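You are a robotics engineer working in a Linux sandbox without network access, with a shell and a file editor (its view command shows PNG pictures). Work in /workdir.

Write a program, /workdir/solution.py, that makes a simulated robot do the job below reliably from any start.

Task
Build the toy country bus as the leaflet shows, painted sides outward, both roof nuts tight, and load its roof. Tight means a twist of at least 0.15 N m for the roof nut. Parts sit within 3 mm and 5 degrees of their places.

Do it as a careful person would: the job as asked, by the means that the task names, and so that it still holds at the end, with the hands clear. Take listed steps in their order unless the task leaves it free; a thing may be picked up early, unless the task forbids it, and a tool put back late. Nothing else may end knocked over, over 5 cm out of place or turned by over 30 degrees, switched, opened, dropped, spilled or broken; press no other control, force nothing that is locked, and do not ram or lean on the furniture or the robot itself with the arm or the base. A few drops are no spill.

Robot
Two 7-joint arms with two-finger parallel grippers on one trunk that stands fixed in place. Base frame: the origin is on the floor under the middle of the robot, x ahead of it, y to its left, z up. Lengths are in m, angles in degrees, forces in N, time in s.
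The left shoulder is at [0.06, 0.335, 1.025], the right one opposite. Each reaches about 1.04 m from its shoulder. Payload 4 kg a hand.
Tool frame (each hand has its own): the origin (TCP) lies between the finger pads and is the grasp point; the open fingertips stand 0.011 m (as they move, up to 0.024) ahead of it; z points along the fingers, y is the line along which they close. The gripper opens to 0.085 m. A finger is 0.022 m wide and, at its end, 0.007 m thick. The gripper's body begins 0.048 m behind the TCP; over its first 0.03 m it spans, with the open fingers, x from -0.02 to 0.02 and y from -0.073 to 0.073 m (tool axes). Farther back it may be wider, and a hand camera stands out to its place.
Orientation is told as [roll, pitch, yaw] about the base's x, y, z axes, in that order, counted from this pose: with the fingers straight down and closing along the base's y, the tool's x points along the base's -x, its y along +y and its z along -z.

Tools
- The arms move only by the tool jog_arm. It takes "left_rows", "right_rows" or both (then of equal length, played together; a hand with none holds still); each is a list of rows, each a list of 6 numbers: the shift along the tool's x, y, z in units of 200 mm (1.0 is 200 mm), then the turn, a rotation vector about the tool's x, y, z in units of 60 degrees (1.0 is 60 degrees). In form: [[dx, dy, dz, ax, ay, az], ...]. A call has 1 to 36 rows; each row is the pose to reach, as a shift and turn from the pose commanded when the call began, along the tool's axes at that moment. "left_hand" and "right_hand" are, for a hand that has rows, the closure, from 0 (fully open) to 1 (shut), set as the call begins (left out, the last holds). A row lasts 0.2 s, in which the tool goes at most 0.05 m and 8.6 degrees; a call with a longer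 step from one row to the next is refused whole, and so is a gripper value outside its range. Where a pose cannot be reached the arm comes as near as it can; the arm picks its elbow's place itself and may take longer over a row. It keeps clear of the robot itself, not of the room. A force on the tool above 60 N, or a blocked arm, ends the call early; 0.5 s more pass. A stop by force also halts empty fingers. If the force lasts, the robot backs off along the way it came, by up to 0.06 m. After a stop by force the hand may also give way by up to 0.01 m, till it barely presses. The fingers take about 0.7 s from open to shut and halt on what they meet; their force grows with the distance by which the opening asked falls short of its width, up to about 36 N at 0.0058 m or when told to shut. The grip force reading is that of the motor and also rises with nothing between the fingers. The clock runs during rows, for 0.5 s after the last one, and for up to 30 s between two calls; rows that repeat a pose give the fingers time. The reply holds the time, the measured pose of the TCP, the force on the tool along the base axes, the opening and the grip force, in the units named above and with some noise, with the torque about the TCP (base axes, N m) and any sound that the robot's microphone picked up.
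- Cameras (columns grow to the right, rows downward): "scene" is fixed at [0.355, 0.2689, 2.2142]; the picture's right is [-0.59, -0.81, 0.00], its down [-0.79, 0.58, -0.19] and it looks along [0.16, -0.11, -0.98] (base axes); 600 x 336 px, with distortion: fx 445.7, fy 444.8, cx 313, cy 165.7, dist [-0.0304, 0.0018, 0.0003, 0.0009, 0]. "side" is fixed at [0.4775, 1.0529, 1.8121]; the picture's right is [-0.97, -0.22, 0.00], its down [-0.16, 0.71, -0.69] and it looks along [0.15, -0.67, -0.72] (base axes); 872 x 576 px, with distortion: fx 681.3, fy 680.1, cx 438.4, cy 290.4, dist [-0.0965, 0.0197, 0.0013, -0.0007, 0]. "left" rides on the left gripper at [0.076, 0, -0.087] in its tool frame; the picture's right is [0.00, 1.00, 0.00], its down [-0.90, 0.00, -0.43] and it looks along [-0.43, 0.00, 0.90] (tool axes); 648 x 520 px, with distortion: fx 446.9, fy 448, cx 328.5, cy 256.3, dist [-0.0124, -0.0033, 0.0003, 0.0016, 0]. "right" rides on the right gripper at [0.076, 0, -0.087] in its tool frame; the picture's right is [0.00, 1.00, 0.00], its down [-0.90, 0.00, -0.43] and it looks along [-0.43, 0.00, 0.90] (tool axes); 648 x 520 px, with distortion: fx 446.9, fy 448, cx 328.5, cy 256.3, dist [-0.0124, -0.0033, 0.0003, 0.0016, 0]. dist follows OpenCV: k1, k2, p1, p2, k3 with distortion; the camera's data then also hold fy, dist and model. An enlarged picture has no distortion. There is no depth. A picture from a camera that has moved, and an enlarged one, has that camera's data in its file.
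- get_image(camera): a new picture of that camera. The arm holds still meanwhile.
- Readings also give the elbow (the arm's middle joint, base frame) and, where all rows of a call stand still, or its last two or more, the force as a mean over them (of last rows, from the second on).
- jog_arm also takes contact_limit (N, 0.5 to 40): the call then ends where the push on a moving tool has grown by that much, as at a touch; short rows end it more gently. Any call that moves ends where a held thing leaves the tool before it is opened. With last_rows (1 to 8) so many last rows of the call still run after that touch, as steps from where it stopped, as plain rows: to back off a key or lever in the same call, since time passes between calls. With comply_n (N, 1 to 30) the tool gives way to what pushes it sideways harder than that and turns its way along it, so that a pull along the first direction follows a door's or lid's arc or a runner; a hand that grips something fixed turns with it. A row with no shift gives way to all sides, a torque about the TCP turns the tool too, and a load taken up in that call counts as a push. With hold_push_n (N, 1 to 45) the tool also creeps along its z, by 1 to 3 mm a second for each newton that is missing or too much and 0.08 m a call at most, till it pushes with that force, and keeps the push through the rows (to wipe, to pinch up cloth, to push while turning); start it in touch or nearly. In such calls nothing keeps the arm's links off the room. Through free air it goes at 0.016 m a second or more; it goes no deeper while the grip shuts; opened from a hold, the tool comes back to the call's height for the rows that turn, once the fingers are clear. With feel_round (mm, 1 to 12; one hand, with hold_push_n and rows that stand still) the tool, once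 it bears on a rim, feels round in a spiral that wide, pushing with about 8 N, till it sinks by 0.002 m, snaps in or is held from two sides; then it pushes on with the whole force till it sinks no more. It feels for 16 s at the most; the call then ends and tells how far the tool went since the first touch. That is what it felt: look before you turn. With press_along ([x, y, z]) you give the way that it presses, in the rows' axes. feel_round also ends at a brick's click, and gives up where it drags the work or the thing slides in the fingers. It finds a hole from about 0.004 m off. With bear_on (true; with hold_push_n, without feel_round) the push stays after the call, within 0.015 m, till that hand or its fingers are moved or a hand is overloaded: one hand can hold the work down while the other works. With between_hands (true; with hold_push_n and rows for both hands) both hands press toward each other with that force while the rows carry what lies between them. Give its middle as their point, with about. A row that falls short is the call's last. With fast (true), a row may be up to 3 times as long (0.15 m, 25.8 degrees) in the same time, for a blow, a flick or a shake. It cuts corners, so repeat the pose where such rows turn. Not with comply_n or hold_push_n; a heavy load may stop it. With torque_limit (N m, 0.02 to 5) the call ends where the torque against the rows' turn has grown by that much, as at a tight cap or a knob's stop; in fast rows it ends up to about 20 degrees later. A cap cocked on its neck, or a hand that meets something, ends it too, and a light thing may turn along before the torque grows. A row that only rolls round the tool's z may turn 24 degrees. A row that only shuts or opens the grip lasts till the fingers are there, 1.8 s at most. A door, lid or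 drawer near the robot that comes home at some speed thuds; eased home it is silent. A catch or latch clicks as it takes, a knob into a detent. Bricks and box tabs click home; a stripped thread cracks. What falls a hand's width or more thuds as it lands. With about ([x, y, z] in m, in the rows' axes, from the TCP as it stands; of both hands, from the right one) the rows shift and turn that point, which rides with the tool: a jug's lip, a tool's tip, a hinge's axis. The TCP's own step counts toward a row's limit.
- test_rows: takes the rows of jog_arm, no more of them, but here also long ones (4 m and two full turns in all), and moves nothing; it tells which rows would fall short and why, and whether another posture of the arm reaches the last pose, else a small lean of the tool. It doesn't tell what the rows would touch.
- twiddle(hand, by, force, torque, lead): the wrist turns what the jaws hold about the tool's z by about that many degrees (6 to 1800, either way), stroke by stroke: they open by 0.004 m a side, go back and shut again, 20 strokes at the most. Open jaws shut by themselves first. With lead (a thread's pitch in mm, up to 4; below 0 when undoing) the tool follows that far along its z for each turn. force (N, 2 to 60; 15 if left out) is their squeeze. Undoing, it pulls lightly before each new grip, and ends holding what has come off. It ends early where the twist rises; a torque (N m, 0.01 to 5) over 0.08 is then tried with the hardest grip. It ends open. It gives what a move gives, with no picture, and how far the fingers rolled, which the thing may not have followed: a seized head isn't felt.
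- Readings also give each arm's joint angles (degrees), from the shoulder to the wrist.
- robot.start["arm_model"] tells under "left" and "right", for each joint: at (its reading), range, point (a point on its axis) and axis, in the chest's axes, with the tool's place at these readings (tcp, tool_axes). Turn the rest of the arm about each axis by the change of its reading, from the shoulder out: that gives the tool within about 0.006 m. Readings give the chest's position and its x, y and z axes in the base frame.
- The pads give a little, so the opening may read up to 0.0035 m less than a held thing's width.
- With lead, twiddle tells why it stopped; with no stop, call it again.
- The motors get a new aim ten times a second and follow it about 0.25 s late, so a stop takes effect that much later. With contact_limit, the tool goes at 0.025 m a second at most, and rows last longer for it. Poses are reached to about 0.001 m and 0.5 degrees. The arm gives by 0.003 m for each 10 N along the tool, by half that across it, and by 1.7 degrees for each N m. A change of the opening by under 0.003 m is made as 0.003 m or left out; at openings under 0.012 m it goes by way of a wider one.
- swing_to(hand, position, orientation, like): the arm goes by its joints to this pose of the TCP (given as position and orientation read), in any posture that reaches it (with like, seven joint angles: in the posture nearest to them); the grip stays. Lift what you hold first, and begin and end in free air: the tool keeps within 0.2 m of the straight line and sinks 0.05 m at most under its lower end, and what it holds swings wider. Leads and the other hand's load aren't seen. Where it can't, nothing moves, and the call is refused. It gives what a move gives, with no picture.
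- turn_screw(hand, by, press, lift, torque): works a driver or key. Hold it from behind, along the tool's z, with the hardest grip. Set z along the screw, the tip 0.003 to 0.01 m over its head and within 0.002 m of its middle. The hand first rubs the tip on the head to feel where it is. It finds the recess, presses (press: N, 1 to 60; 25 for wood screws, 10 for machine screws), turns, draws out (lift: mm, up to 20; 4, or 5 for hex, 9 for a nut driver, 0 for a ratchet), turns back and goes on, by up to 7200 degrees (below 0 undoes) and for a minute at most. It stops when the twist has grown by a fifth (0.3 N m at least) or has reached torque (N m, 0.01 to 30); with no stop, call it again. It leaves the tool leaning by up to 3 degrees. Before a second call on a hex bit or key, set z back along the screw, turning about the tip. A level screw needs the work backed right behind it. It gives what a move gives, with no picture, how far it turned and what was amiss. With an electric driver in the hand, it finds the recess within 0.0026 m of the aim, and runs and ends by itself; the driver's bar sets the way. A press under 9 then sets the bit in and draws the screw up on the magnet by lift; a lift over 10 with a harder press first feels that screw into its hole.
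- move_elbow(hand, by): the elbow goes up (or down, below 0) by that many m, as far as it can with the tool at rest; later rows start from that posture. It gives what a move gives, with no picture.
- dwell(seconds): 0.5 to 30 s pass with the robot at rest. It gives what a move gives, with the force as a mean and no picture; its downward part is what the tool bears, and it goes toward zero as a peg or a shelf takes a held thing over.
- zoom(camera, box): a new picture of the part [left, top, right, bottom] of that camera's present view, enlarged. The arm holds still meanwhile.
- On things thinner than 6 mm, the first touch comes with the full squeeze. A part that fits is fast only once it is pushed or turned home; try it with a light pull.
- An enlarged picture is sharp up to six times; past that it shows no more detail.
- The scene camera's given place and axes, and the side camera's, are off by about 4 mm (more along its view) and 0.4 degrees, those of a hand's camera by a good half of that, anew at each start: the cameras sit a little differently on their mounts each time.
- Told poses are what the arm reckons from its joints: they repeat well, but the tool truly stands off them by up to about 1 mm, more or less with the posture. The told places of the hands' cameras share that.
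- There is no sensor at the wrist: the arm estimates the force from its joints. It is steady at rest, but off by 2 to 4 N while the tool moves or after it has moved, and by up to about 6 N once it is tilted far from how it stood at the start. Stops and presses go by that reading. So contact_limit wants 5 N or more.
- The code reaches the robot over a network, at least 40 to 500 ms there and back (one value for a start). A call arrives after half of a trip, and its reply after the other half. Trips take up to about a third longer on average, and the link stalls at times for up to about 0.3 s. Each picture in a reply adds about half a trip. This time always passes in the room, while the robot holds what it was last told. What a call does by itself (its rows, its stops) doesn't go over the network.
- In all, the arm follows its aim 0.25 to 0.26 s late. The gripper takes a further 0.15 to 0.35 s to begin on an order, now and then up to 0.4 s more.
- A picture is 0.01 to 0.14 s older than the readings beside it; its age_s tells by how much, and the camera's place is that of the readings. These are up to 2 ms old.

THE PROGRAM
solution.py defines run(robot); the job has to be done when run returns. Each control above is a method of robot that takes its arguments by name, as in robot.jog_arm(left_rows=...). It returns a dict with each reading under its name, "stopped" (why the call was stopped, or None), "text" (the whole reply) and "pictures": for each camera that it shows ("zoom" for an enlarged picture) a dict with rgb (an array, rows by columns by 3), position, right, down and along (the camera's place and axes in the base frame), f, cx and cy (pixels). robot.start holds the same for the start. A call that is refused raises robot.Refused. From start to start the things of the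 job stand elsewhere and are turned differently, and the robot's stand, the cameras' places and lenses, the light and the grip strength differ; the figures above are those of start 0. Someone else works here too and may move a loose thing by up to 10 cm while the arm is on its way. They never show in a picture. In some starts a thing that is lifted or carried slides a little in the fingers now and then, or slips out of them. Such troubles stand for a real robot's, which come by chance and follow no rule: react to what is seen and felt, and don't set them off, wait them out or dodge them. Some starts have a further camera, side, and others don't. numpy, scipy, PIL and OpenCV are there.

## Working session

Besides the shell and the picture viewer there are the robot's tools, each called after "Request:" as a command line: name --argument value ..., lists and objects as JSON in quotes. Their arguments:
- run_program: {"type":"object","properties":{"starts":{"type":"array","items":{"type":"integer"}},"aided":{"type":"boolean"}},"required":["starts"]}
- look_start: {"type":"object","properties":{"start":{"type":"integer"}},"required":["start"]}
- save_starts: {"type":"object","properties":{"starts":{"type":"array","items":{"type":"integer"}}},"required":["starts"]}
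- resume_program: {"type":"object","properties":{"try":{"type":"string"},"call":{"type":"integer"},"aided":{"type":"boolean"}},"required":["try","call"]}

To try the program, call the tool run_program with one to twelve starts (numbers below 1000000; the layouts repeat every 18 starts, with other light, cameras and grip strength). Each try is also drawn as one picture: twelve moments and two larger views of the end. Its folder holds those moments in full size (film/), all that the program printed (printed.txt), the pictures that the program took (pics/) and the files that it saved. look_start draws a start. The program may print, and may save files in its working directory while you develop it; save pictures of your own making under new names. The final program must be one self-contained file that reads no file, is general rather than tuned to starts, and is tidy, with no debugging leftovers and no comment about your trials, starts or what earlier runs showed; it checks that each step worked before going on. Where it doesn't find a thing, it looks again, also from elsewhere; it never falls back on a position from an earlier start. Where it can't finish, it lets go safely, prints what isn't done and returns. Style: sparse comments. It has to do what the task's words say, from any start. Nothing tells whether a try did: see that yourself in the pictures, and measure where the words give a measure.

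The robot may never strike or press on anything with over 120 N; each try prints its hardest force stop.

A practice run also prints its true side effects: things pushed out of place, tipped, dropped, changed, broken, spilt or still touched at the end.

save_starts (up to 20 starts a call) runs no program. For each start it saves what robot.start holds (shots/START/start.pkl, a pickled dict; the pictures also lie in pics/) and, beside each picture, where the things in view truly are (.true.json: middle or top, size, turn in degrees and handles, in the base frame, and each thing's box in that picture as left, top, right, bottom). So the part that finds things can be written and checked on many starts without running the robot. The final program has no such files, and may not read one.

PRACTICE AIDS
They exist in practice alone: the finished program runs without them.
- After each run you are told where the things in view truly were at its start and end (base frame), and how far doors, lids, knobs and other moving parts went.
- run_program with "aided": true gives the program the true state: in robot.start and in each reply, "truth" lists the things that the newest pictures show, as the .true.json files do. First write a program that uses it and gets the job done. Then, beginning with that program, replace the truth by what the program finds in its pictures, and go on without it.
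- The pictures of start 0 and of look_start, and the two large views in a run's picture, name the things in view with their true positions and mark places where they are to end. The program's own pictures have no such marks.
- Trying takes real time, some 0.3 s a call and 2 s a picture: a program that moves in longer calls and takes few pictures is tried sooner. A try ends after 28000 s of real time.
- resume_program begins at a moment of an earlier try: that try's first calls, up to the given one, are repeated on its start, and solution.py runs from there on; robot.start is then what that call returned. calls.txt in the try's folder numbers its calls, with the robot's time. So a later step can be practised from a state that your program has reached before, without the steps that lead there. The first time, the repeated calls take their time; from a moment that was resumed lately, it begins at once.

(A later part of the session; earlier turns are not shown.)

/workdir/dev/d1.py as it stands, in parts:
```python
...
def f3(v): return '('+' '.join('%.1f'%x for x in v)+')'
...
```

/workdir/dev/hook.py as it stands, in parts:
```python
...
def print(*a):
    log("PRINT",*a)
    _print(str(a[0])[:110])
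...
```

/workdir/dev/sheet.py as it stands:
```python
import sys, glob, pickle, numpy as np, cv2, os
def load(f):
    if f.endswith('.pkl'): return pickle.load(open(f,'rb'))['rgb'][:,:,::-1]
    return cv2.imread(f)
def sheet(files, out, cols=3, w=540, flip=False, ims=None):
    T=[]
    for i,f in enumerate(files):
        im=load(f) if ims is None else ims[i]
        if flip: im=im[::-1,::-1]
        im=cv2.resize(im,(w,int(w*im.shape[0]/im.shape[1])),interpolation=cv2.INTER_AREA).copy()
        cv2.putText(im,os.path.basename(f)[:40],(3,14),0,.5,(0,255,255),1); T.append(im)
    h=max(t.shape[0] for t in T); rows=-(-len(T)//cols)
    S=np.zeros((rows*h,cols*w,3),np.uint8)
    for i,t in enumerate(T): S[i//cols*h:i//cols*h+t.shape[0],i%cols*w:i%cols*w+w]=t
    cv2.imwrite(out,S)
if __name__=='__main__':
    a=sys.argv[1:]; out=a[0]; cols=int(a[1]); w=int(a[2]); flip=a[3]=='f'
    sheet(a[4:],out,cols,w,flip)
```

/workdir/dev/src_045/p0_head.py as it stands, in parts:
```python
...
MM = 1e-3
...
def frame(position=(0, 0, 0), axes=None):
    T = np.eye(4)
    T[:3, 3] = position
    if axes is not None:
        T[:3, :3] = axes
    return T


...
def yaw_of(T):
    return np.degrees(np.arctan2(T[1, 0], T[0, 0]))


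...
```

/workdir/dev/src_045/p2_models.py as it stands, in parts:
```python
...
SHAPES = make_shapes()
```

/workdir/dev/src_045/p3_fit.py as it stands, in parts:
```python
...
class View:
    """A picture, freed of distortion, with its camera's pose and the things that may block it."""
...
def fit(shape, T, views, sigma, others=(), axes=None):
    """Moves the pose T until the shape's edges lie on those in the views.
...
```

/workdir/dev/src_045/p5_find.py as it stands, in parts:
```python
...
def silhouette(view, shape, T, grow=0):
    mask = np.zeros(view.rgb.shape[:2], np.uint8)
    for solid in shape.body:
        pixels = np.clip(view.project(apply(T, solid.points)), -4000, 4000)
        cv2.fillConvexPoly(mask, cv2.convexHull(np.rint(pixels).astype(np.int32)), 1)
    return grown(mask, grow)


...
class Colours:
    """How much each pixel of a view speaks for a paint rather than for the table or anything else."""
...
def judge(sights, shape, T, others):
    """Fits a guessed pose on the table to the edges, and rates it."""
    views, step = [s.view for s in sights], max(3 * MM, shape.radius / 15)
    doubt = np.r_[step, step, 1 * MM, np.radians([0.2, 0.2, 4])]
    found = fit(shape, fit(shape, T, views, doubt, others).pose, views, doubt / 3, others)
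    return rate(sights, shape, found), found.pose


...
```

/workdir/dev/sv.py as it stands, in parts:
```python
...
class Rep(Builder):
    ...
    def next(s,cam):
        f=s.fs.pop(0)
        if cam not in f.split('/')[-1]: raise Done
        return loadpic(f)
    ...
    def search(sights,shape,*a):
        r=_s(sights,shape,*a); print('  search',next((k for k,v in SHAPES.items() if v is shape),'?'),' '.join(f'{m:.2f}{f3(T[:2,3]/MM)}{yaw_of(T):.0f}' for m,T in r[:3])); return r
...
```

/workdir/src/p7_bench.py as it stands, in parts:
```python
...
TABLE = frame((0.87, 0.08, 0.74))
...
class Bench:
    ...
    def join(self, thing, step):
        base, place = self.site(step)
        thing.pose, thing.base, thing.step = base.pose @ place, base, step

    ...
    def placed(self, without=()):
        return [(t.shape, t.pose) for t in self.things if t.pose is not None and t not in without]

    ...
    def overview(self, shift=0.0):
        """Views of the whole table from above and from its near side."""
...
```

```bash
cd /workdir; cat src/p7_bench.py; cat dev/sv.py
```

```text
# ---------------------------------------------------------------- the table and what is known to be on it

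TABLE = frame((0.87, 0.08, 0.74))
SEARCH_ORDER = ['chassis', 'roof', 'leaflet', 'tailboard', 'windscreen', 'bonnet', *(f'{paint} seat' for paint in SEAT_X),
                'board', 'board', 'crest', 'ladder', 'grille', 'sack', 'oranges', 'suitcase', 'nut', 'nut', 'wheel', 'churn']
SURE, PLAIN = 0.68, 0.78
LIKELY, FOUND, CERTAIN = 0.9, 1.45, 2.0
SAG, PLAY, THREAD = 9 * MM, 3.5 * MM, 6 * MM


class Thing:
    """A part. Once it is fitted, base is what it stands on and step is its place in STEPS."""

    def __init__(self, kind):
        self.kind, self.shape = kind, SHAPES[kind]
        self.pose, self.base, self.step = None, None, None
        self.failures = []

    @property
    def middle(self):
        return apply(self.pose, self.shape.middle)

    @property
    def stands(self):
        return self.pose[2, 2] > 0.9


class Bench:
    """Keeps track of the things and moves the arms among them."""

    def __init__(self, robot):
        self.robot = robot
        self.arms = [Arm(robot, hand) for hand in HANDS]
        self.table = TABLE
        self.things = [Thing(kind) for kind in SEARCH_ORDER]
        self.chassis, self.roof, self.leaflet = self.things[:3]
        self.active, self.assemblies = None, {}

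    @property
    def level(self):
        return self.table[2, 3]

    def family(self, thing):
        """The thing and all that is fitted on it."""
        return [thing] + [rider for part in self.things if part.base is thing for rider in self.family(part)]

    def loose(self):
        return [thing for thing in self.things[1:] if not thing.base and thing is not self.leaflet]

    def neighbours(self, thing, distance):
        """The loose things within that distance of a thing, the nearest first."""
        relief = Relief([(thing.shape, thing.pose)], self.table)
        gaps = {t: relief.clearance(apply(t.pose, t.shape.cloud)) for t in self.loose() if t is not thing}
        return sorted((t for t in gaps if gaps[t] < distance), key=gaps.get)

    def site(self, step):
        """What the part of a step stands on, and its place there."""
        _, base, (x, y, z, yaw) = STEPS[step]
        return getattr(self, base), upright(x * MM, y * MM, z * MM, yaw)

    def sits(self, thing, step):
        """Whether a part is on the pegs of that step, or a nut on its stud."""
        base, place = self.site(step)
        above, beside = thing.shape.misfit(thing.pose, base.pose @ place)
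        return thing.stands and beside < PLAY and abs(above) < PLAY + THREAD * (thing.kind == 'nut')

    def join(self, thing, step):
        base, place = self.site(step)
        thing.pose, thing.base, thing.step = base.pose @ place, base, step

    def put(self, thing, T):
        """Gives the thing a new pose; all that is joined to it goes along."""
        shift = T @ inv(thing.pose)
        for member in self.family(self.chassis if thing.base else thing):
            member.pose = shift @ member.pose

    def placed(self, without=()):
        return [(t.shape, t.pose) for t in self.things if t.pose is not None and t not in without]

    def relief(self, without=()):
        return Relief(self.placed([*without, *(arm.held for arm in self.arms)]), self.table)

    def assembly(self, members):
        """One shape for things that are fitted together, in the frame of the first."""
        key = tuple((member, member.step) for member in members)
        if len(members) == 1:
            return members[0].shape
        if key not in self.assemblies:
            back = inv(members[0].pose)
            self.assemblies[key] = Shape([solid.moved(back @ t.pose) for t in members for solid in t.shape.solids], 3.0)
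        return self.assemblies[key]

    # ------------------------------------------------------------ moving

    def headroom(self, arm, relief, T, opening=None, grade=-1, sag=0.0):
        """How far the hand, with what it holds, must rise from the pose to stand clear."""
        lift = max(hand_lift(relief, width, T[:3, :3], T[None, :3, 3], grade % len(MARGINS))[0]
                   for width in {arm.width, opening or arm.width})
        return max(lift, relief.lift(apply(T @ arm.grip, arm.held.shape.cloud), grade) + sag) if arm.held else lift

    def move(self, arm, goal, opening=None, **options):
        """A straight move in free air."""
        stopped = arm.glide(goal, opening, **options)
        if stopped and stopped != 'out of reach':
            raise Trouble(f'the {arm.hand} arm was stopped: {stopped}')
        if arm.held and not arm.grips():
            raise Trouble(f'the {arm.held.kind} left the hand')
        arm.settle()

    def travel(self, arm, goal, opening=None):
        """Up, across and down to the goal, which the hand must be able to reach from above."""
        if self.active not in (None, arm):
            self.park(self.active)
        self.active = arm
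        relief, start = self.relief(), arm.tool
        way = [arm.within(T) for T in [start] + arm.line(arm.aim, goal, 12 * MM)]
        height = max(T[2, 3] + self.headroom(arm, relief, T, opening, sag=SAG) for T in way)
        if height > start[2, 3] + MM:
            self.move(arm, raised(arm.aim @ arm.bias, height - start[2, 3]))
        self.move(arm, raised(goal, max(0, height - goal[2, 3])), opening)
        if height > goal[2, 3] + 0.2 * MM:
            self.move(arm, goal, step=30 * MM)

    def park(self, arm):
        self.active = None
        self.travel(arm, tool_pose((0.42, 0.55 * arm.side, 1.03), 180, (0, -15)))
        self.active = None

    # ------------------------------------------------------------ looking

    def view_from(self, eye, target, arms=None):
        """A picture by whichever open hand gets there most easily."""
        poses = {arm: arm.viewpoint(eye, target) for arm in arms or self.arms}
        arm = max(poses, key=lambda a: min(a.slack(poses[a]), 30 * MM) + 5 * MM * (a is self.active))
        goal = arm.within(poses[arm])
        self.travel(arm, raised(goal, max(0, self.headroom(arm, self.relief(), goal, WIDE))), WIDE)
        return arm, arm.picture()

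    def look_at(self, target, offsets, arms=None):
        eyes = (np.minimum(target + offset, (0.82, 1, 2)) for offset in offsets)
        return [arm.view(picture) for arm, picture in (self.view_from(eye, target, arms) for eye in eyes)]

    def look_round(self, target, distance):
        return self.look_at(target, distance * unit([(0, 0.5, 1), (0.2, 0, 1), (-0.6, 0, 1), (0, -0.5, 1)]))

    def overview(self, shift=0.0):
        """Views of the whole table from above and from its near side."""
        x = self.table[0, 3] - 0.16 + shift
        views = []
        for arm, rows in zip(self.arms, ((0.1, 0.3, 0.5), (0.0, -0.17, -0.34))):
            stations = [((0.43, rows[0] + 0.1 * arm.side, self.level + 0.36), (x + 0.07, rows[0], self.level))]
            stations += [((x, y + shift, self.level + 0.41), (x, y + shift, self.level)) for y in rows]
            pictures = [self.view_from(eye, target, [arm])[1] for eye, target in stations]
            arm.calibrate(pictures)
            views += [arm.view(picture) for picture in pictures]
        return views

    def sights(self, views, without):
        sights = [Colours(view, self.table) for view in views]
        for sight in sights:
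            sight.expect(self.placed(without))
        return sights

    def survey(self):
        """Finds the table and everything on it."""
        for shift in (0.0, -0.05, 0.03):
            views = self.overview(shift)
            self.table = fit(SHAPES['table'], TABLE, views, np.r_[10 * MM, 10 * MM, 0.1 * MM, np.radians([0.01, 0.01, 1])]).pose
            self.park(self.active)
            scene = View(self.robot.get_image(camera='scene')['pictures']['scene'])
            sights = [Colours(view, self.table) for view in views + [scene]]
            for thing in sorted(self.things, key=lambda t: t.pose is None):
                if thing.pose is None:
                    found = (search(sights, thing.shape, self.table, self.placed(), range(-135, -44, 5)) if thing is self.leaflet
                             else search(sights[:-1], thing.shape, self.table, self.placed()))
                    thing.pose = found[0][1] if found and found[0][0] > FOUND else None
                for sight in sights if thing.pose is not None else ():
                    sight.open &= ~silhouette(sight.view, thing.shape, thing.pose, LEAFLET_FRINGE if thing is self.leaflet else 1)
            missing = [thing.kind for thing in self.things if thing.pose is None and thing is not self.leaflet]
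            if not missing:
                break
        else:
            raise Trouble(f'these were not found: {", ".join(missing)}')
        for thing in self.loose():
            self.confirm(thing, *views)
            self.orient(thing, views)
            if thing.kind in ALIKE_BOTH_WAYS and thing.pose[:3, 0] @ self.chassis.pose[:3, 0] < 0:
                thing.pose = thing.pose @ turn('z', 180)

    def look_across(self, thing):
        across = thing.pose[:3, int(thing.kind == 'board')]
        return self.look_at(thing.middle, [0.24 * UP + side * 0.13 * across for side in (1, -1)])

    def orient(self, thing, views):
        """Tells a standing part's front from its back by its mark."""
        if thing.shape.mark and thing.stands:
            score = mark_score(self.sights(views, [thing]), thing.shape, thing.pose)
            if abs(score) < 0.7:
                score += 2 * mark_score(self.sights(self.look_across(thing), [thing]), thing.shape, thing.pose)
            if score < -0.3:
                thing.pose = thing.pose @ turn('z', 180)

    def reorient(self, thing, views):
        """Like orient, for a part that may have tumbled and have its holes on top."""
        self.orient(thing, views)
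        if thing.kind in HOLES and thing.stands and hole_shade(views, thing.shape, thing.pose, HOLES[thing.kind]) < 0.65:
            middle = frame(thing.shape.middle)
            thing.pose = thing.pose @ middle @ turn('y' if thing.kind == 'board' else 'x', 180) @ inv(middle)

    def refit(self, shape, T, views, near, far, without, axes=None, latest=None):
        """A fit with the usual doubt, or where that is clearly better a wide one from the latest pose."""
        others = self.placed(without)
        close = fit(shape, T, views, near, others, axes)
        wide = fit(shape, T if latest is None else latest, views, far, others, axes)
        gain = wide.extent * (wide.quality - 0.6) - close.extent * (close.quality - 0.6)
        if wide.quality > close.quality + 0.05 and gain > 0.06 * close.extent + 5:
            return fit(shape, wide.pose, views, near, others, axes)
        return close

    def confirm(self, thing, *views):
        """Corrects the pose of a thing, and of what is fitted on it. False if it isn't there."""
        members = self.family(thing)
        shape = self.assembly(members)
        askew = thing in self.loose() and shape.offset(thing.pose, shape.laid(thing.pose, self.level)) > PLAY
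        near, far = (np.r_[mm * MM, mm * MM, 0.8 * MM, np.radians([1.0 if askew else 0.15] * 2),
                           min(mm * MM / shape.radius, np.radians(degrees))] for mm, degrees in ((1.5, 1.5), (8, 8)))
        T, quality, _ = self.refit(shape, thing.pose, views, near, far, members)
        if quality > SURE:
            self.put(thing, fit_ends(shape, T, views, near, self.placed(members)) if thing.kind == 'board' else T)
        return quality > SURE

    def confirm_held(self, arm, view):
        """Corrects where the held part sits in the fingers. False if it isn't seen there."""
        thing = arm.held
        sag, closing = 2.0 if thing is self.roof else 0.3, view.tool[:3, 1]
        level = unit(np.cross(closing, UP))
        axes = np.c_[level, closing, np.cross(level, closing)]
        near, far = (np.r_[along * MM, 0.3 * MM, down * MM, np.radians([sag, degrees, 0.3])]
                     for along, down, degrees in ((1, 1, 0.7), (3, 6, 5)))
        pads = frame((0, 0, fingertip(arm.span) - 8 * MM))
        for swings in ([0], range(-96, 97, 12)):
            guesses = (view.tool @ pads @ turn('y', swing) @ inv(pads) @ arm.grip for swing in swings)
            fits = [self.refit(thing.shape, view.tool @ arm.first_grip, [view], near, far, [thing], axes, T) for T in guesses]
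            T, quality, _ = max(fits, key=lambda found: (found.quality - SURE) * found.extent)
            if quality > SURE:
                arm.grip = inv(view.tool) @ T
                break
        thing.pose = view.tool @ arm.grip
        return quality > SURE

    def refind(self, thing, views):
        """Searches for a part that isn't where it was: in these views, then on the whole table."""
        shape, last, others = thing.shape, thing.pose, self.placed([thing])
        best, pose, proof = LIKELY, last, None
        for everywhere in (False, True):
            views = views + self.overview() if everywhere else views
            sights = self.sights(views, [thing])
            places = [*blobs(sights, shape, self.relief([thing]), self.table),
                      *(apply(T, shape.middle) for _, T in search(sights, shape, self.table, others)[:1])]
            places = [place for place in places if any(np.linalg.norm(place - arm.shoulder) < 1.0 for arm in self.arms)]
            for merit, thing.pose in search_freely(sights, shape, places, self.table, others, last)[:3]:
                if merit > LIKELY and best < min(merit + 0.3, CERTAIN):
                    close = self.look_round(thing.middle, 0.15 + shape.radius)
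                    merit, T = search_freely(self.sights(close, [thing]), shape, [thing.middle], self.table, others, thing.pose)[0]
                    if merit > best and (merit > FOUND or fit(shape, T, close, spread(0.5, 0.5), others).quality > PLAIN):
                        best, pose, proof = merit, T, close
            thing.pose = pose
            if best > CERTAIN:
                break
        if not proof:
            raise Trouble(f'the {thing.kind} was not found')
        for part in (self.chassis, thing, *self.neighbours(thing, 25 * MM)):
            self.confirm(part, *proof)
        self.reorient(thing, proof)

    def refind_bus(self):
        """Searches round about the bus's last place."""
        views, bus, last = self.overview(), self.family(self.chassis), self.chassis.pose
        sights, T = self.sights(views, bus), last
        for step, yaws in ((25, range(-45, 46, 9)), (8, range(-12, 13, 4)), (3, range(-4, 5, 2))):
            T = sweep(sights, self.assembly(bus), T, step * MM, yaws, None)[0][2]
        self.put(self.chassis, T)
        if not self.confirm(self.chassis, *views):
            self.put(self.chassis, last)
            raise Trouble('the bus was not found')

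    def has_moved(self, thing, views):
        members = self.family(thing)
        shape = self.assembly(members)
        T, quality, extent = fit(shape, thing.pose, views, spread(1, 1), self.placed(members))
        return extent > 60 and (quality < SURE or bool(thing.base) and shape.offset(T, thing.pose) > 5 * MM)

    def review(self, focus):
        """Looks again at a thing and at all that is near it, and searches for what has moved."""
        views = self.look_round(focus.middle, 0.38)
        if not self.confirm(self.chassis, *views) and self.has_moved(self.chassis, views):
            self.refind_bus()
        others = [t for t in self.loose() if t is not focus]
        if focus in self.loose():
            self.refind(focus, views)
        others += [t for t in self.things if t.base and self.family(t) == [t] and not (self.roof.base and t.step in LOCKED_IN)]
        for thing in (t for t in others if self.has_moved(t, views)):
            step, thing.base, thing.step = thing.step, None, None
            with contextlib.suppress(Trouble):
                self.refind(thing, views)
            if step is not None and self.sits(thing, step):
                self.join(thing, step)
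# replays the survey of a recorded run: sv.py run...
from d1 import *
class Done(Exception): pass
def recorded(run):
    fs=sorted(glob.glob(f'/workdir/runs/{run}/pics/*.png'),key=lambda f:int(os.path.basename(f).split('_')[0]))
    return [f for f in fs if not os.path.basename(f).startswith('000')]
class Rep(Builder):
    def __init__(s,run):
        r=FakeRobot(0); super().__init__(r); s.fs=recorded(run); r.get_image=lambda camera:{'pictures':{camera:s.next(camera)}}
    def next(s,cam):
        f=s.fs.pop(0)
        if cam not in f.split('/')[-1]: raise Done
        return loadpic(f)
    def view_from(s,eye,target,arms=None):
        a=arms[0]; a.width=0.085; p=s.next(a.hand)
        if np.linalg.norm(p['position']-eye)>0.12: raise Done
        return a,p
    def park(s,a): pass
    def orient(s,*a): pass
if __name__=='__main__':
    import lib
    _s=lib.search
    def search(sights,shape,*a):
        r=_s(sights,shape,*a); print('  search',next((k for k,v in SHAPES.items() if v is shape),'?'),' '.join(f'{m:.2f}{f3(T[:2,3]/MM)}{yaw_of(T):.0f}' for m,T in r[:3])); return r
    lib.search=search
    for run in sys.argv[1:]:
        b=Rep(run); b.survey(); print(f3(b.table[:3,3]/MM),yaw_of(b.table))
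```

```bash
cd /workdir; export OMP_NUM_THREADS=1 OPENBLAS_NUM_THREADS=1; grep -n -i "leaflet" src/*.py; cat dev/d1.py | head -60; cat dev/build.sh; ls runs | tail -50; cd dev; time python sv.py 048_start540
```

```text
src/p0_head.py:2:leaflet's order, tightens the roof nuts and loads the roof."""
src/p2_models.py:14:# The leaflet's steps: each part with what it stands on and its place there (mm, degrees).
src/p2_models.py:76:        'leaflet': Shape([Solid([(x, y, z) for x in (-210, 210) for y, z in ((0, 0), (0, 5), (148, 262), (151, 260))], 'paper'),
src/p5_find.py:18:LEAFLET_FRINGE = 14
src/p5_find.py:107:            region = grown(paints == paint, LEAFLET_FRINGE if paint == 'paper' else 2)
src/p7_bench.py:6:SEARCH_ORDER = ['chassis', 'roof', 'leaflet', 'tailboard', 'windscreen', 'bonnet', *(f'{paint} seat' for paint in SEAT_X),
src/p7_bench.py:38:        self.chassis, self.roof, self.leaflet = self.things[:3]
src/p7_bench.py:50:        return [thing for thing in self.things[1:] if not thing.base and thing is not self.leaflet]
src/p7_bench.py:176:                    found = (search(sights, thing.shape, self.table, self.placed(), range(-135, -44, 5)) if thing is self.leaflet
src/p7_bench.py:180:                    sight.open &= ~silhouette(sight.view, thing.shape, thing.pose, LEAFLET_FRINGE if thing is self.leaflet else 1)
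src/p7_bench.py:181:            missing = [thing.kind for thing in self.things if thing.pose is None and thing is not self.leaflet]
from lib import *
exec(open('hook.py').read().split('def dump')[1].join(['def dump','']).split("spy(Builder,'do_step'")[0])
def f3(v): return '('+' '.join('%.1f'%x for x in v)+')'
def bench(f):
    r=FakeRobot(0); b=Builder(r); load(b,f); return b
if __name__=='__main__':
  for n in (391,407):
    b=bench(f'/workdir/runs/024_start206/state_{n}.pkl')
    base,place=b.site(10); goal=base.pose@place; t=b.roof
    print(n,f3(t.pose[:3,3]/MM),t.pose[2,:3],yaw_of(t.pose),f3(goal[:3,3]/MM),goal[2,:3])
    p=b.plan(t,[(goal,0)]); print(p and (p.merit,p.arm.hand,p.grasp.round(3),p.width))
    up=t.pose[2,:3]
    for w,axes,places,merit in holds(t.shape,tuple(up.round(2)),range(-60,61,5))[:8]: print(round(w/MM,1),axes[:,2].round(2),axes[:,1].round(2),len(places),merit.max().round(2))
def states(run): return sorted(glob.glob(f'/workdir/runs/{run}/state_*.pkl'),key=lambda f:int(f.split('_')[-1][:-4]))
def pics(b,run,lo,hi):
    out=[]
    for f in sorted(glob.glob(f'/workdir/runs/{run}/pics/*.png'),key=lambda f:int(os.path.basename(f).split('_')[0])):
        n,h=os.path.basename(f)[:-4].split('_')[:2]
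        if lo<=int(n)<=hi and h in HANDS:
            a=b.arms[HANDS.index(h)]; a.width=0.085; out.append(a.view(loadpic(f)))
    return out
#!/bin/bash
# usage: build.sh [extra files]  -> solution.py
cd /workdir; cat src/p[0-9]*.py "$@" > solution.py; python3 -m py_compile solution.py && wc -l solution.py
037_start414
037_start416
037_start418
037_start421
038_start421
039_start504
039_start505
039_start506
039_start507
039_start508
039_start509
040_start508
041_start510
041_start511
041_start512
041_start513
041_start514
041_start515
042_start516
042_start517
042_start518
042_start519
042_start520
042_start521
043_start522
043_start523
043_start524
043_start525
043_start526
044_start527
044_start528
044_start529
044_start530
044_start531
044_start532
045_start533
045_start534
045_start535
045_start536
045_start537
045_start538
045_start539
046_start534
047_start534
048_start540
048_start541
048_start542
048_start543
048_start544
048_start545
  search chassis 2.23(777.4 73.6)-92 2.23(777.5 73.3)-92 2.21(777.8 74.1)-92
  search roof 2.26(771.4 416.9)-99 2.20(771.7 416.0)-99 1.92(771.5 417.6)81
  search leaflet 1.36(979.8 206.3)-104 1.28(1103.8 102.5)-48 1.24(1097.8 104.3)-51
  search tailboard 1.92(592.3 386.0)-94 1.92(592.3 386.0)-94 1.90(592.1 386.4)-94
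  search windscreen 1.88(597.4 463.3)-77 1.86(597.5 463.4)103 0.90(980.9 -0.5)-25
  search bonnet 2.15(645.5 225.1)-118 2.15(645.5 225.1)-118 2.14(645.5 225.1)62
  search green seat 2.25(626.8 -77.2)-87 2.25(626.8 -77.1)-87 2.25(626.8 -77.2)-87
  search orange seat 2.14(586.0 -228.2)-84 2.13(586.3 -228.4)-84 1.53(586.3 -230.6)93
  search purple seat 2.12(614.3 -152.9)-116 2.12(614.3 -153.0)-116 2.12(614.3 -153.0)-116
  search teal seat 2.19(580.5 -296.7)-73 2.19(580.5 -296.7)-73 2.16(580.8 -296.7)-74
  search board 1.78(942.5 30.9)75 1.70(947.6 38.9)76 1.56(1118.6 53.4)69
  search board 1.56(1118.6 53.4)69 1.51(1098.2 34.6)82 1.45(1155.1 226.5)86
  search crest 2.17(586.0 320.1)-56 2.15(584.8 319.3)-56 2.01(584.9 319.5)124
  search ladder 1.91(568.5 -370.8)-86 1.87(568.6 -370.8)94 1.15(564.1 -371.8)-53
  search grille 1.47(997.8 242.8)172 1.39(1000.0 248.1)-156 1.36(1003.2 248.0)-149
  search sack 1.01(996.8 -16.7)-141 1.00(996.2 -16.5)-142 0.99(1001.5 2.7)-87
  search oranges 2.25(671.3 -235.9)80 2.25(671.3 -235.9)80 2.24(671.3 -235.9)-100
  search suitcase 2.11(665.5 -310.1)98 2.11(665.5 -310.1)-82 2.09(665.5 -310.1)98
  search nut 2.18(779.0 -396.9)-3 2.18(779.0 -396.9)-3 2.18(779.0 -396.9)-3
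  search nut 2.13(866.7 -249.6)-7 2.13(866.7 -249.6)-7 2.13(866.7 -249.6)-7
  search wheel 1.98(776.6 -257.5)-6 1.98(776.7 -257.5)-6 1.98(776.7 -257.5)-6
  search churn 1.82(858.0 -157.5)-10 1.62(1018.7 334.6)0 1.60(1018.8 334.7)0
  search leaflet 1.75(963.4 145.3)-104 1.74(962.8 145.5)-104 1.74(965.9 144.6)-104
  search sack 1.85(696.7 -144.1)99 1.84(696.7 -144.1)99 1.84(696.7 -144.1)99
(870.8 81.2 740.0) 0.08100115296774335
real	1m23.123s
user	1m20.242s
sys	0m1.477s
```

```bash
cd /workdir; ls runs/048_start540/pics | head -50; ls runs/048_start540; ls shots | head -50; cat src/p2_models.py
```

```text
000_left.json
000_left.png
000_right.json
000_right.png
000_scene.json
000_scene.png
000_side.json
000_side.png
005_left.json
005_left.png
007_left.json
007_left.png
010_left.json
010_left.png
012_left.json
012_left.png
016_right.json
016_right.png
018_right.json
018_right.png
021_right.json
021_right.png
023_right.json
023_right.png
025_scene.json
025_scene.png
028_left.json
028_left.png
030_left.json
030_left.png
033_left.json
033_left.png
035_left.json
035_left.png
039_right.json
039_right.png
042_right.json
042_right.png
044_right.json
044_right.png
046_right.json
046_right.png
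049_scene.json
049_scene.png
052_left.json
052_left.png
054_left.json
054_left.png
057_left.json
057_left.png
calls.txt
film
film.png
pics
printed.txt
solution.py
0
1
10
11
12
13
14
15
16
17
2
3
4
5
6
7
8
9


SEAT_X = dict(green=-45.5, orange=-3.5, purple=38.5, teal=80.5)
SCREEN_X, TAIL_X, BOARD_X, BOARD_Y = -84.5, 122.5, 19.0, 45.0
DECK_PEGS = ([(-158.6, -20), (-158.6, 20), (-135.6, 0), (-108.6, 0), (155.5, 14), (155.5, 38)]
             + [(x, y) for x in (SCREEN_X, TAIL_X) for y in (-30, 30)]
             + [(x, y) for x in SEAT_X.values() for y in (-22, 22)]
             + [(BOARD_X + x, y) for x in (-74.5, 74.5) for y in (-BOARD_Y, BOARD_Y)])
ROOF_PEGS = [(-122, -25), (-122, 25), (-58, 22), (-34, 22), (-58, -22), (-34, -22),
             (2, 24), (26, 24), (12, -22), (66, 0)]
ROOF_HOLES, ROOF_TOP = (-96.7, 110.3), 8.5


# The leaflet's steps: each part with what it stands on and its place there (mm, degrees).
STEPS = [('bonnet', 'chassis', (-122.1, 0, 0, 0)), ('grille', 'chassis', (-158.6, 0, 0, 0)),
         ('tailboard', 'chassis', (TAIL_X, 0, 0, 0)), ('windscreen', 'chassis', (SCREEN_X, 0, 0, 0)),
         *[(f'{paint} seat', 'chassis', (x, 0, 0, 0)) for paint, x in SEAT_X.items()],
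         ('board', 'chassis', (BOARD_X, BOARD_Y, 0, 180)), ('board', 'chassis', (BOARD_X, -BOARD_Y, 0, 0)),
         ('roof', 'chassis', (SCREEN_X - ROOF_HOLES[0], 0, 88, 0)),
         *[('nut', 'roof', (x, 0, ROOF_TOP, 0)) for x in ROOF_HOLES],
         ('ladder', 'chassis', (155.5, 26, 0, 0)), ('crest', 'roof', (-122.2, 0, ROOF_TOP, 0)),
         ('wheel', 'roof', (66.2, 0, ROOF_TOP, 0)), ('churn', 'roof', (12.1, -22, ROOF_TOP, 0)),
         ('suitcase', 'roof', (14.1, 24, ROOF_TOP, 0)), ('oranges', 'roof', (-46, 22, ROOF_TOP, 0)),
         ('sack', 'roof', (-46, -22, ROOF_TOP, 0))]
LOCKED_IN = [k for k, (kind, _, _) in enumerate(STEPS) if kind.split()[-1] in ('tailboard', 'windscreen', 'seat', 'board', 'nut')]
HOLES = {'board': (74.5, 0, 0), 'crest': (0, 25, 0)}
ALIKE_BOTH_WAYS = ('bonnet', 'ladder', 'suitcase', 'oranges', 'sack')


def seat(paint):
    return Shape([box(13, 37, (0, 19.7), paint), box((5, 13), 37, (19.7, 49.5), paint, 2.0)])


def make_shapes():
    arch = [(28, 28), (24.2, 35.2), (14, 39.3), (0, 40.5)]
    shapes = {
        'chassis': Shape(
            [box((-167.2, 168.2), 52, (-11.5, 0), 'wood'), box((-160, 150), 35, (-30, -12), 'black')]
            + [lathe((x, -28), [(s * 55.5, 19.5), (s * 58, 22), (s * 66, 22), (s * 68, 19.5)], 'black', axis=1, sides=24)
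               for x in (-123, 74.5) for s in (-1, 1)]
            + [peg(x, y, 0) for x, y in DECK_PEGS], spacing=3.0),
        'bonnet': Shape([box(28, 28, (0, 28), 'red'), Solid([(x, s * y, z) for x in (-27.7, 27.7) for s in (-1, 1) for y, z in arch], 'red')]),
        'grille': Shape([box(7, 34, (0, 42), 'grey'), box((-17, -7), 44.7, (0.7, 9.5), 'black', 1.5)]
                        + [lathe((y, 28.5), [(-8.7, 6), (-7, 6)], 'yellow', axis=0) for y in (-23.5, 23.5)]),
        'windscreen': Shape(
            [box(8, 50, (0, 44), 'yellow'), box(6, 50, (78, 88), 'yellow', 1.0), stud(88),
             lathe((-22, 32), [(8, 12), (12, 12)], 'black', axis=0)]
            + [box(5, y, (44, 78), 'yellow', 1.0) for y in ((-50, -40), (40, 50))] + [box(4.5, 3, (44, 78), 'yellow', 1.0)],
            mark='black'),
        'tailboard': Shape([box(8, 50, (0, 88), 'blue'), stud(88),
                            box((8, 8.05), 44, (8, 80), 'not blue', decal=(1, 0, 0))], mark='not blue'),
        'board': Shape([box(93.5, 6, (0, 22), 'cream'),
                        box(92, (-6.05, -6), (1, 21), 'not cream', decal=(0, -1, 0))], mark='not cream'),
        'roof': Shape(
            [box((-130, 129.4), 56, (0, ROOF_TOP), 'cream')] + [box((-72.7, 86.7), y, (ROOF_TOP, 22.6), 'red', 1.0) for y in ((-55.7, -49.6), (49.6, 55.7))]
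            + [peg(x, y, ROOF_TOP) for x, y in ROOF_PEGS] + [disc((x, 0), ROOF_TOP, 3.7, 'black') for x in ROOF_HOLES], spacing=3.0),
        'nut': Shape([lathe((0, 0), [(2.5, 13), (12, 13)], 'brass', sides=12), lathe((0, 0), [(0, 7), (2.5, 7)], 'black'),
                      disc((0, 0), 12, 3.4, 'black')], is_round=True),
        'ladder': Shape([box(11, 20, (0, 11.5), 'red')]
                        + [box(4, y, (10.5, 103.3), 'red', 0.8) for y in ((-19, -13), (13, 19))]
                        + [box(3, 14, (z - 2.5, z + 2.5), 'cream', 1.0) for z in (30.5, 52, 73.2, 94.5)]),
        'crest': Shape([box(6, 42, (0, 22), 'green'),
                        box((-6.05, -6), 40, (2, 20), 'not green', decal=(-1, 0, 0))], mark='not green'),
        'wheel': Shape([lathe((0, 0), [(0, 22), (14, 22)], 'black', sides=24),
                        disc((0, 0), 14, 12.6, 'yellow'), disc((0, 0), 14.05, 3.5, 'black')], is_round=True),
        'churn': Shape([lathe((0, 0), [(0, 13.6), (28.5, 13.6), (32.5, 12.6), (37, 9)], 'grey', sides=20),
                        lathe((0, 0), [(32, 9.3), (42.9, 9.3)], 'grey', sides=20)], is_round=True),
        'suitcase': Shape([box(23.6, 9.8, (0, 34), 'brown')]
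                          + [box(x, 10.3, (2, 34.4), 'cream') for x in ((-16, -12), (12, 16))]),
        'oranges': Shape([box(21, 16, (0, 21.2), 'peg')]
                         + [lathe((x, y), [(22, 6.2), (24.9, 5.5), (27.1, 3.5), (28.2, 0.6)], 'orange', sides=12)
                            for x in (-13, 0, 13) for y in (-7, 7)]),
        'sack': Shape([box(21, 14, (0, 13), 'tan'), box(24.3, 17, (11.3, 30.5), 'tan', 8.0)]
                      + [box(17, y, (31, 31.05), 'green', decal=(0, 0, 1)) for y in ((-6.5, -3.5), (3.5, 6.5))]),
        'table': Shape([box(350, 550, (-30, 0), 'table')], spacing=8.0),
        'leaflet': Shape([Solid([(x, y, z) for x in (-210, 210) for y, z in ((0, 0), (0, 5), (148, 262), (151, 260))], 'paper'),
                          box(210, (5, 190), (0, 3))], spacing=6.0),
    }
    shapes.update({f'{paint} seat': seat(paint) for paint in SEAT_X})
    return shapes


SHAPES = make_shapes()
```

```bash
cd /workdir/dev; export OMP_NUM_THREADS=1 OPENBLAS_NUM_THREADS=1; cat lib.py | head -40; cat > lf.py <<'EOF'
# leaflet-only replay of the survey's first round
from sv import *
import lib, time
def first(run):
    b=Rep(run)
    views=b.overview(0.0)
    b.table=fit(SHAPES['table'], TABLE, views, np.r_[10 * MM, 10 * MM, 0.1 * MM, np.radians([0.01, 0.01, 1])]).pose
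    scene=View(b.next('scene'))
    sights=[Colours(v,b.table) for v in views+[scene]]
    for t in b.things[:2]:
        t.pose=search(sights[:-1],t.shape,b.table,b.placed())[0][1]
        for s in sights: s.open&=~silhouette(s.view,t.shape,t.pose,1)
    return b,sights
if __name__=='__main__':
    for run in sys.argv[1:]:
        try: b,sights=first(run)
        except Exception as e: print(run,'skip',type(e)); continue
        t0=time.time()
        r=search(sights,b.leaflet.shape,b.table,b.placed(),range(-135,-44,5))
        t1=time.time()
        m,T=r[0]
        alt=[judge(sights,b.leaflet.shape,T@frame((d*MM,0,0)),b.placed()) for d in (-80,-40,40,80)]
        print(run,f'{t1-t0:.0f}s',' '.join(f'{m:.2f}{f3(T[:2,3]/MM)}{yaw_of(T):.0f}' for m,T in r[:2]),'|',' '.join(f'{m:.2f}{f3(T[:2,3]/MM)}' for m,T in alt),flush=True)
EOF
ls ../runs | grep -E "^04[1-8]" | grep -v -E "^04[67]" > /tmp/rl.txt; wc -l /tmp/rl.txt
(head -18 /tmp/rl.txt | xargs timeout 500 python lf.py > /tmp/lf1.txt 2>&1 &) ; tail -n +19 /tmp/rl.txt | xargs timeout 500 python lf.py > /tmp/lf2.txt 2>&1; sleep 5; cat /tmp/lf1.txt /tmp/lf2.txt
```

```text
import glob, pickle, json, os, sys, time
for _f in sorted(glob.glob('/workdir/src/p[0-9]*.py')):
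    exec(compile(open(_f).read(), _f, 'exec'))
sys.path.insert(0,'/workdir/dev')
from sheet import sheet
def pk(f): return pickle.load(open(f,'rb'))
def loadpic(f):
    d=json.load(open(f[:-4]+'.json')); d={k:(np.array(v) if isinstance(v,list) else v) for k,v in d.items()}
    d['rgb']=cv2.imread(f)[:,:,::-1].copy(); return d
def overlay(view, items, scale=1.0, crop=None, others=()):
    im=cv2.resize(view.rgb[:,:,::-1],None,fx=scale,fy=scale,interpolation=cv2.INTER_CUBIC).copy(); allp=[]
    for shape,T in items:
        p,a,w=shape.outline(apply(inv(T),view.eye)); P=apply(T,p); P=P[view.sees(P,[o for o in others if o[1] is not T])]
        if len(P)==0: continue
        uv=(view.project(P)+0.5)*scale-0.5; allp.append(uv)
        for u,v in uv: cv2.circle(im,(int(u*16),int(v*16)),16,(255,0,255),-1,cv2.LINE_AA,4)
    if crop and allp:
        uv=np.vstack(allp); c=(uv.min(0)+uv.max(0))/2; h=max(uv.max(0)-uv.min(0))/2+crop
        M=np.array([[1,0,h-c[0]],[0,1,h-c[1]]]); im=cv2.warpAffine(im,M,(int(2*h),int(2*h)))
    return im
def tool(s,h): return frame(s[h+'_position'],Rotation.from_euler('xyz',s[h+'_orientation'],degrees=True).as_matrix()@np.diag([-1,1,-1]))
NAMES={'bus chassis':'chassis','radiator grille':'grille','bus bonnet':'bonnet','windscreen frame':'windscreen','bus tailboard':'tailboard','green bus seat':'green seat','orange bus seat':'orange seat','purple bus seat':'purple seat','teal bus seat':'teal seat','bus side board':'board','bus roof':'roof','roof crest':'crest','bus ladder':'ladder','toy coffee sack':'sack','toy orange load':'oranges'}
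def truth_of(i):
    out=[]
    for t in json.load(open(f'/workdir/shots/{i%18}/pics/000_scene.true.json'))['things']:
        n=NAMES[t['name']]; sh=SHAPES[n]; T=upright(*t['centre'][:2],0.74,t['yaw'])@frame((-sh.middle[0],-sh.middle[1],-sh.points[:,2].min())); out.append((n,T))
    return out
class FakeRobot:
    def __init__(s,i): s.start=pk(f'/workdir/shots/{i}/start.pkl')
TABLE0=frame((0.87,0.08,0.74))
def survey_views(i,run='011',with_start=False):
    r=FakeRobot(i); arms={h:Arm(r,h) for h in HANDS}; rec=pk(f'/workdir/runs/{run}_start{i}/survey.pkl'); views=[]
    for h,a in arms.items():
        pics=[p for hh,p,_ in rec if hh==h]+([r.start['pictures'][h]] if with_start else []); a.calibrate(pics); views+=[a.view(p) for p in pics]
    return views,arms,View(rec[-1][1])
36 /tmp/rl.txt
041_start510 skip <class 'IndexError'>
041_start511 skip <class 'IndexError'>
041_start512 skip <class 'IndexError'>
041_start513 skip <class 'IndexError'>
041_start514 skip <class 'IndexError'>
041_start515 skip <class 'IndexError'>
042_start516 skip <class 'IndexError'>
042_start517 skip <class 'IndexError'>
042_start518 skip <class 'IndexError'>
042_start519 skip <class 'IndexError'>
042_start520 skip <class 'IndexError'>
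042_start521 skip <class 'IndexError'>
043_start522 3s 2.07(966.6 147.0)-104 2.00(969.2 143.8)-104 | 1.51(991.0 252.2) 2.05(961.7 148.0) 2.05(961.7 148.0) 1.56(935.5 41.4)
043_start523 4s 2.10(875.4 -43.7)-86 2.06(872.8 -44.0)-86 | 1.53(870.2 16.7) 2.10(874.8 -43.7) 2.10(874.9 -43.7) 1.67(883.6 -154.1)
043_start524 3s 2.09(927.4 20.7)-101 2.09(927.4 20.7)-101 | 1.57(941.6 85.4) 2.09(927.4 20.7) 2.10(927.4 20.8) 1.68(906.1 -85.2)
043_start525 3s 2.04(931.9 190.8)-105 2.04(931.5 190.7)-105 | 1.51(956.7 295.1) 2.01(929.5 189.7) 2.00(929.3 189.4) 1.51(901.6 84.2)
043_start526 4s 2.03(904.0 13.5)-100 2.03(903.6 12.9)-100 | 1.51(914.3 73.9) 2.03(903.4 12.8) 2.03(903.4 12.8) 1.59(884.3 -94.1)
044_start527 3s 1.78(914.7 78.7)-79 1.78(915.0 78.7)-78 | 1.38(893.2 183.4) 1.81(914.6 78.9) 1.81(914.6 78.9) 1.46(938.5 -1.2)
044_start528 4s 1.96(914.0 104.2)-97 1.96(914.0 104.2)-97 | 1.58(921.5 162.6) 1.96(917.2 101.4) 1.91(914.6 102.2) 1.46(906.0 14.2)
044_start529 3s 2.06(892.7 66.9)-81 2.06(892.6 66.9)-81 | 1.29(874.5 208.6) 2.04(895.0 67.5) 2.03(895.0 67.5) 1.53(910.9 -40.3)
044_start530 2s 2.07(944.5 149.2)-100 1.25(1074.5 116.7)-53 | 1.59(954.1 210.6) 2.10(942.7 149.4) 2.10(942.7 149.3) 1.55(929.1 69.9)
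044_start531 3s 2.05(914.6 147.4)-104 2.05(909.6 148.5)-104 | 1.51(928.4 207.5) 2.05(912.6 146.3) 2.05(912.6 146.3) 1.42(886.0 43.1)
044_start532 3s 2.02(942.8 230.5)-109 1.99(944.8 227.9)-108 | 1.36(967.6 295.7) 2.00(941.2 228.7) 2.00(942.4 231.0) 2.00(942.4 230.9)
045_start533 4s 2.12(937.2 50.2)-79 2.11(936.6 50.0)-79 | 1.50(914.0 158.6) 2.12(936.0 50.1) 2.12(936.1 50.1) 1.58(958.0 -57.1)
045_start534 3s 1.63(897.8 -7.3)-95 1.46(1100.8 -11.7)-95 | 1.31(902.3 39.5) 1.65(897.9 -7.8) 1.65(897.8 -7.9) 1.28(887.3 -120.3)
045_start535 3s 2.13(932.8 28.6)-86 2.12(932.6 28.7)-86 | 1.57(926.5 115.3) 2.12(932.2 28.7) 2.12(932.2 28.7) 1.74(939.3 -82.4)
045_start536 4s 1.77(857.6 -45.5)-92 1.77(858.2 -45.1)-93 | 1.25(860.7 22.0) 1.77(858.1 -45.1) 1.77(858.1 -45.1) 1.40(852.8 -155.6)
045_start537 4s 2.03(883.0 140.3)-90 2.00(883.9 139.9)-90 | 1.47(883.4 202.2) 2.02(882.9 140.3) 2.02(882.9 140.3) 1.13(889.3 86.4)
045_start538 3s 2.08(937.9 168.9)-88 2.07(937.7 168.8)-88 | 1.65(933.9 276.4) 2.08(937.4 168.9) 2.08(937.4 168.9) 1.69(942.6 57.6)
045_start539 3s 1.76(942.4 132.6)-83 1.73(935.5 129.1)-83 | 1.48(925.5 204.8) 1.67(943.5 133.8) 1.67(943.5 133.8) 1.41(950.3 28.6)
048_start540 3s 1.36(979.8 206.3)-104 1.28(1103.8 102.5)-48 | 1.32(991.1 252.9) 1.32(991.2 252.9) 1.73(960.8 146.7) 1.73(960.8 146.7)
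048_start541 3s 1.97(869.2 -42.9)-86 1.78(881.8 -44.8)-86 | 1.47(870.3 15.7) 1.96(869.3 -42.8) 1.95(869.4 -42.8) 1.61(877.8 -152.2)
048_start542 3s 2.11(928.6 18.6)-101 2.08(929.6 18.7)-101 | 1.60(940.8 82.2) 2.11(928.2 18.6) 2.11(928.2 18.6) 1.66(907.1 -86.5)
048_start543 3s 2.04(929.0 192.1)-104 2.03(929.0 192.1)-104 | 1.44(954.1 296.1) 2.02(928.3 192.2) 2.02(928.4 192.2) 1.41(901.1 85.7)
048_start544 4s 1.90(903.1 13.9)-100 1.89(903.1 13.8)-100 | 1.34(913.9 74.4) 1.89(903.3 13.9) 1.89(903.3 13.9) 1.50(884.5 -95.1)
048_start545 3s 2.01(915.8 78.0)-79 2.00(914.3 77.6)-79 | 1.60(901.4 143.6) 1.99(914.7 78.0) 1.99(914.7 78.0) 1.63(935.6 -30.5)
```

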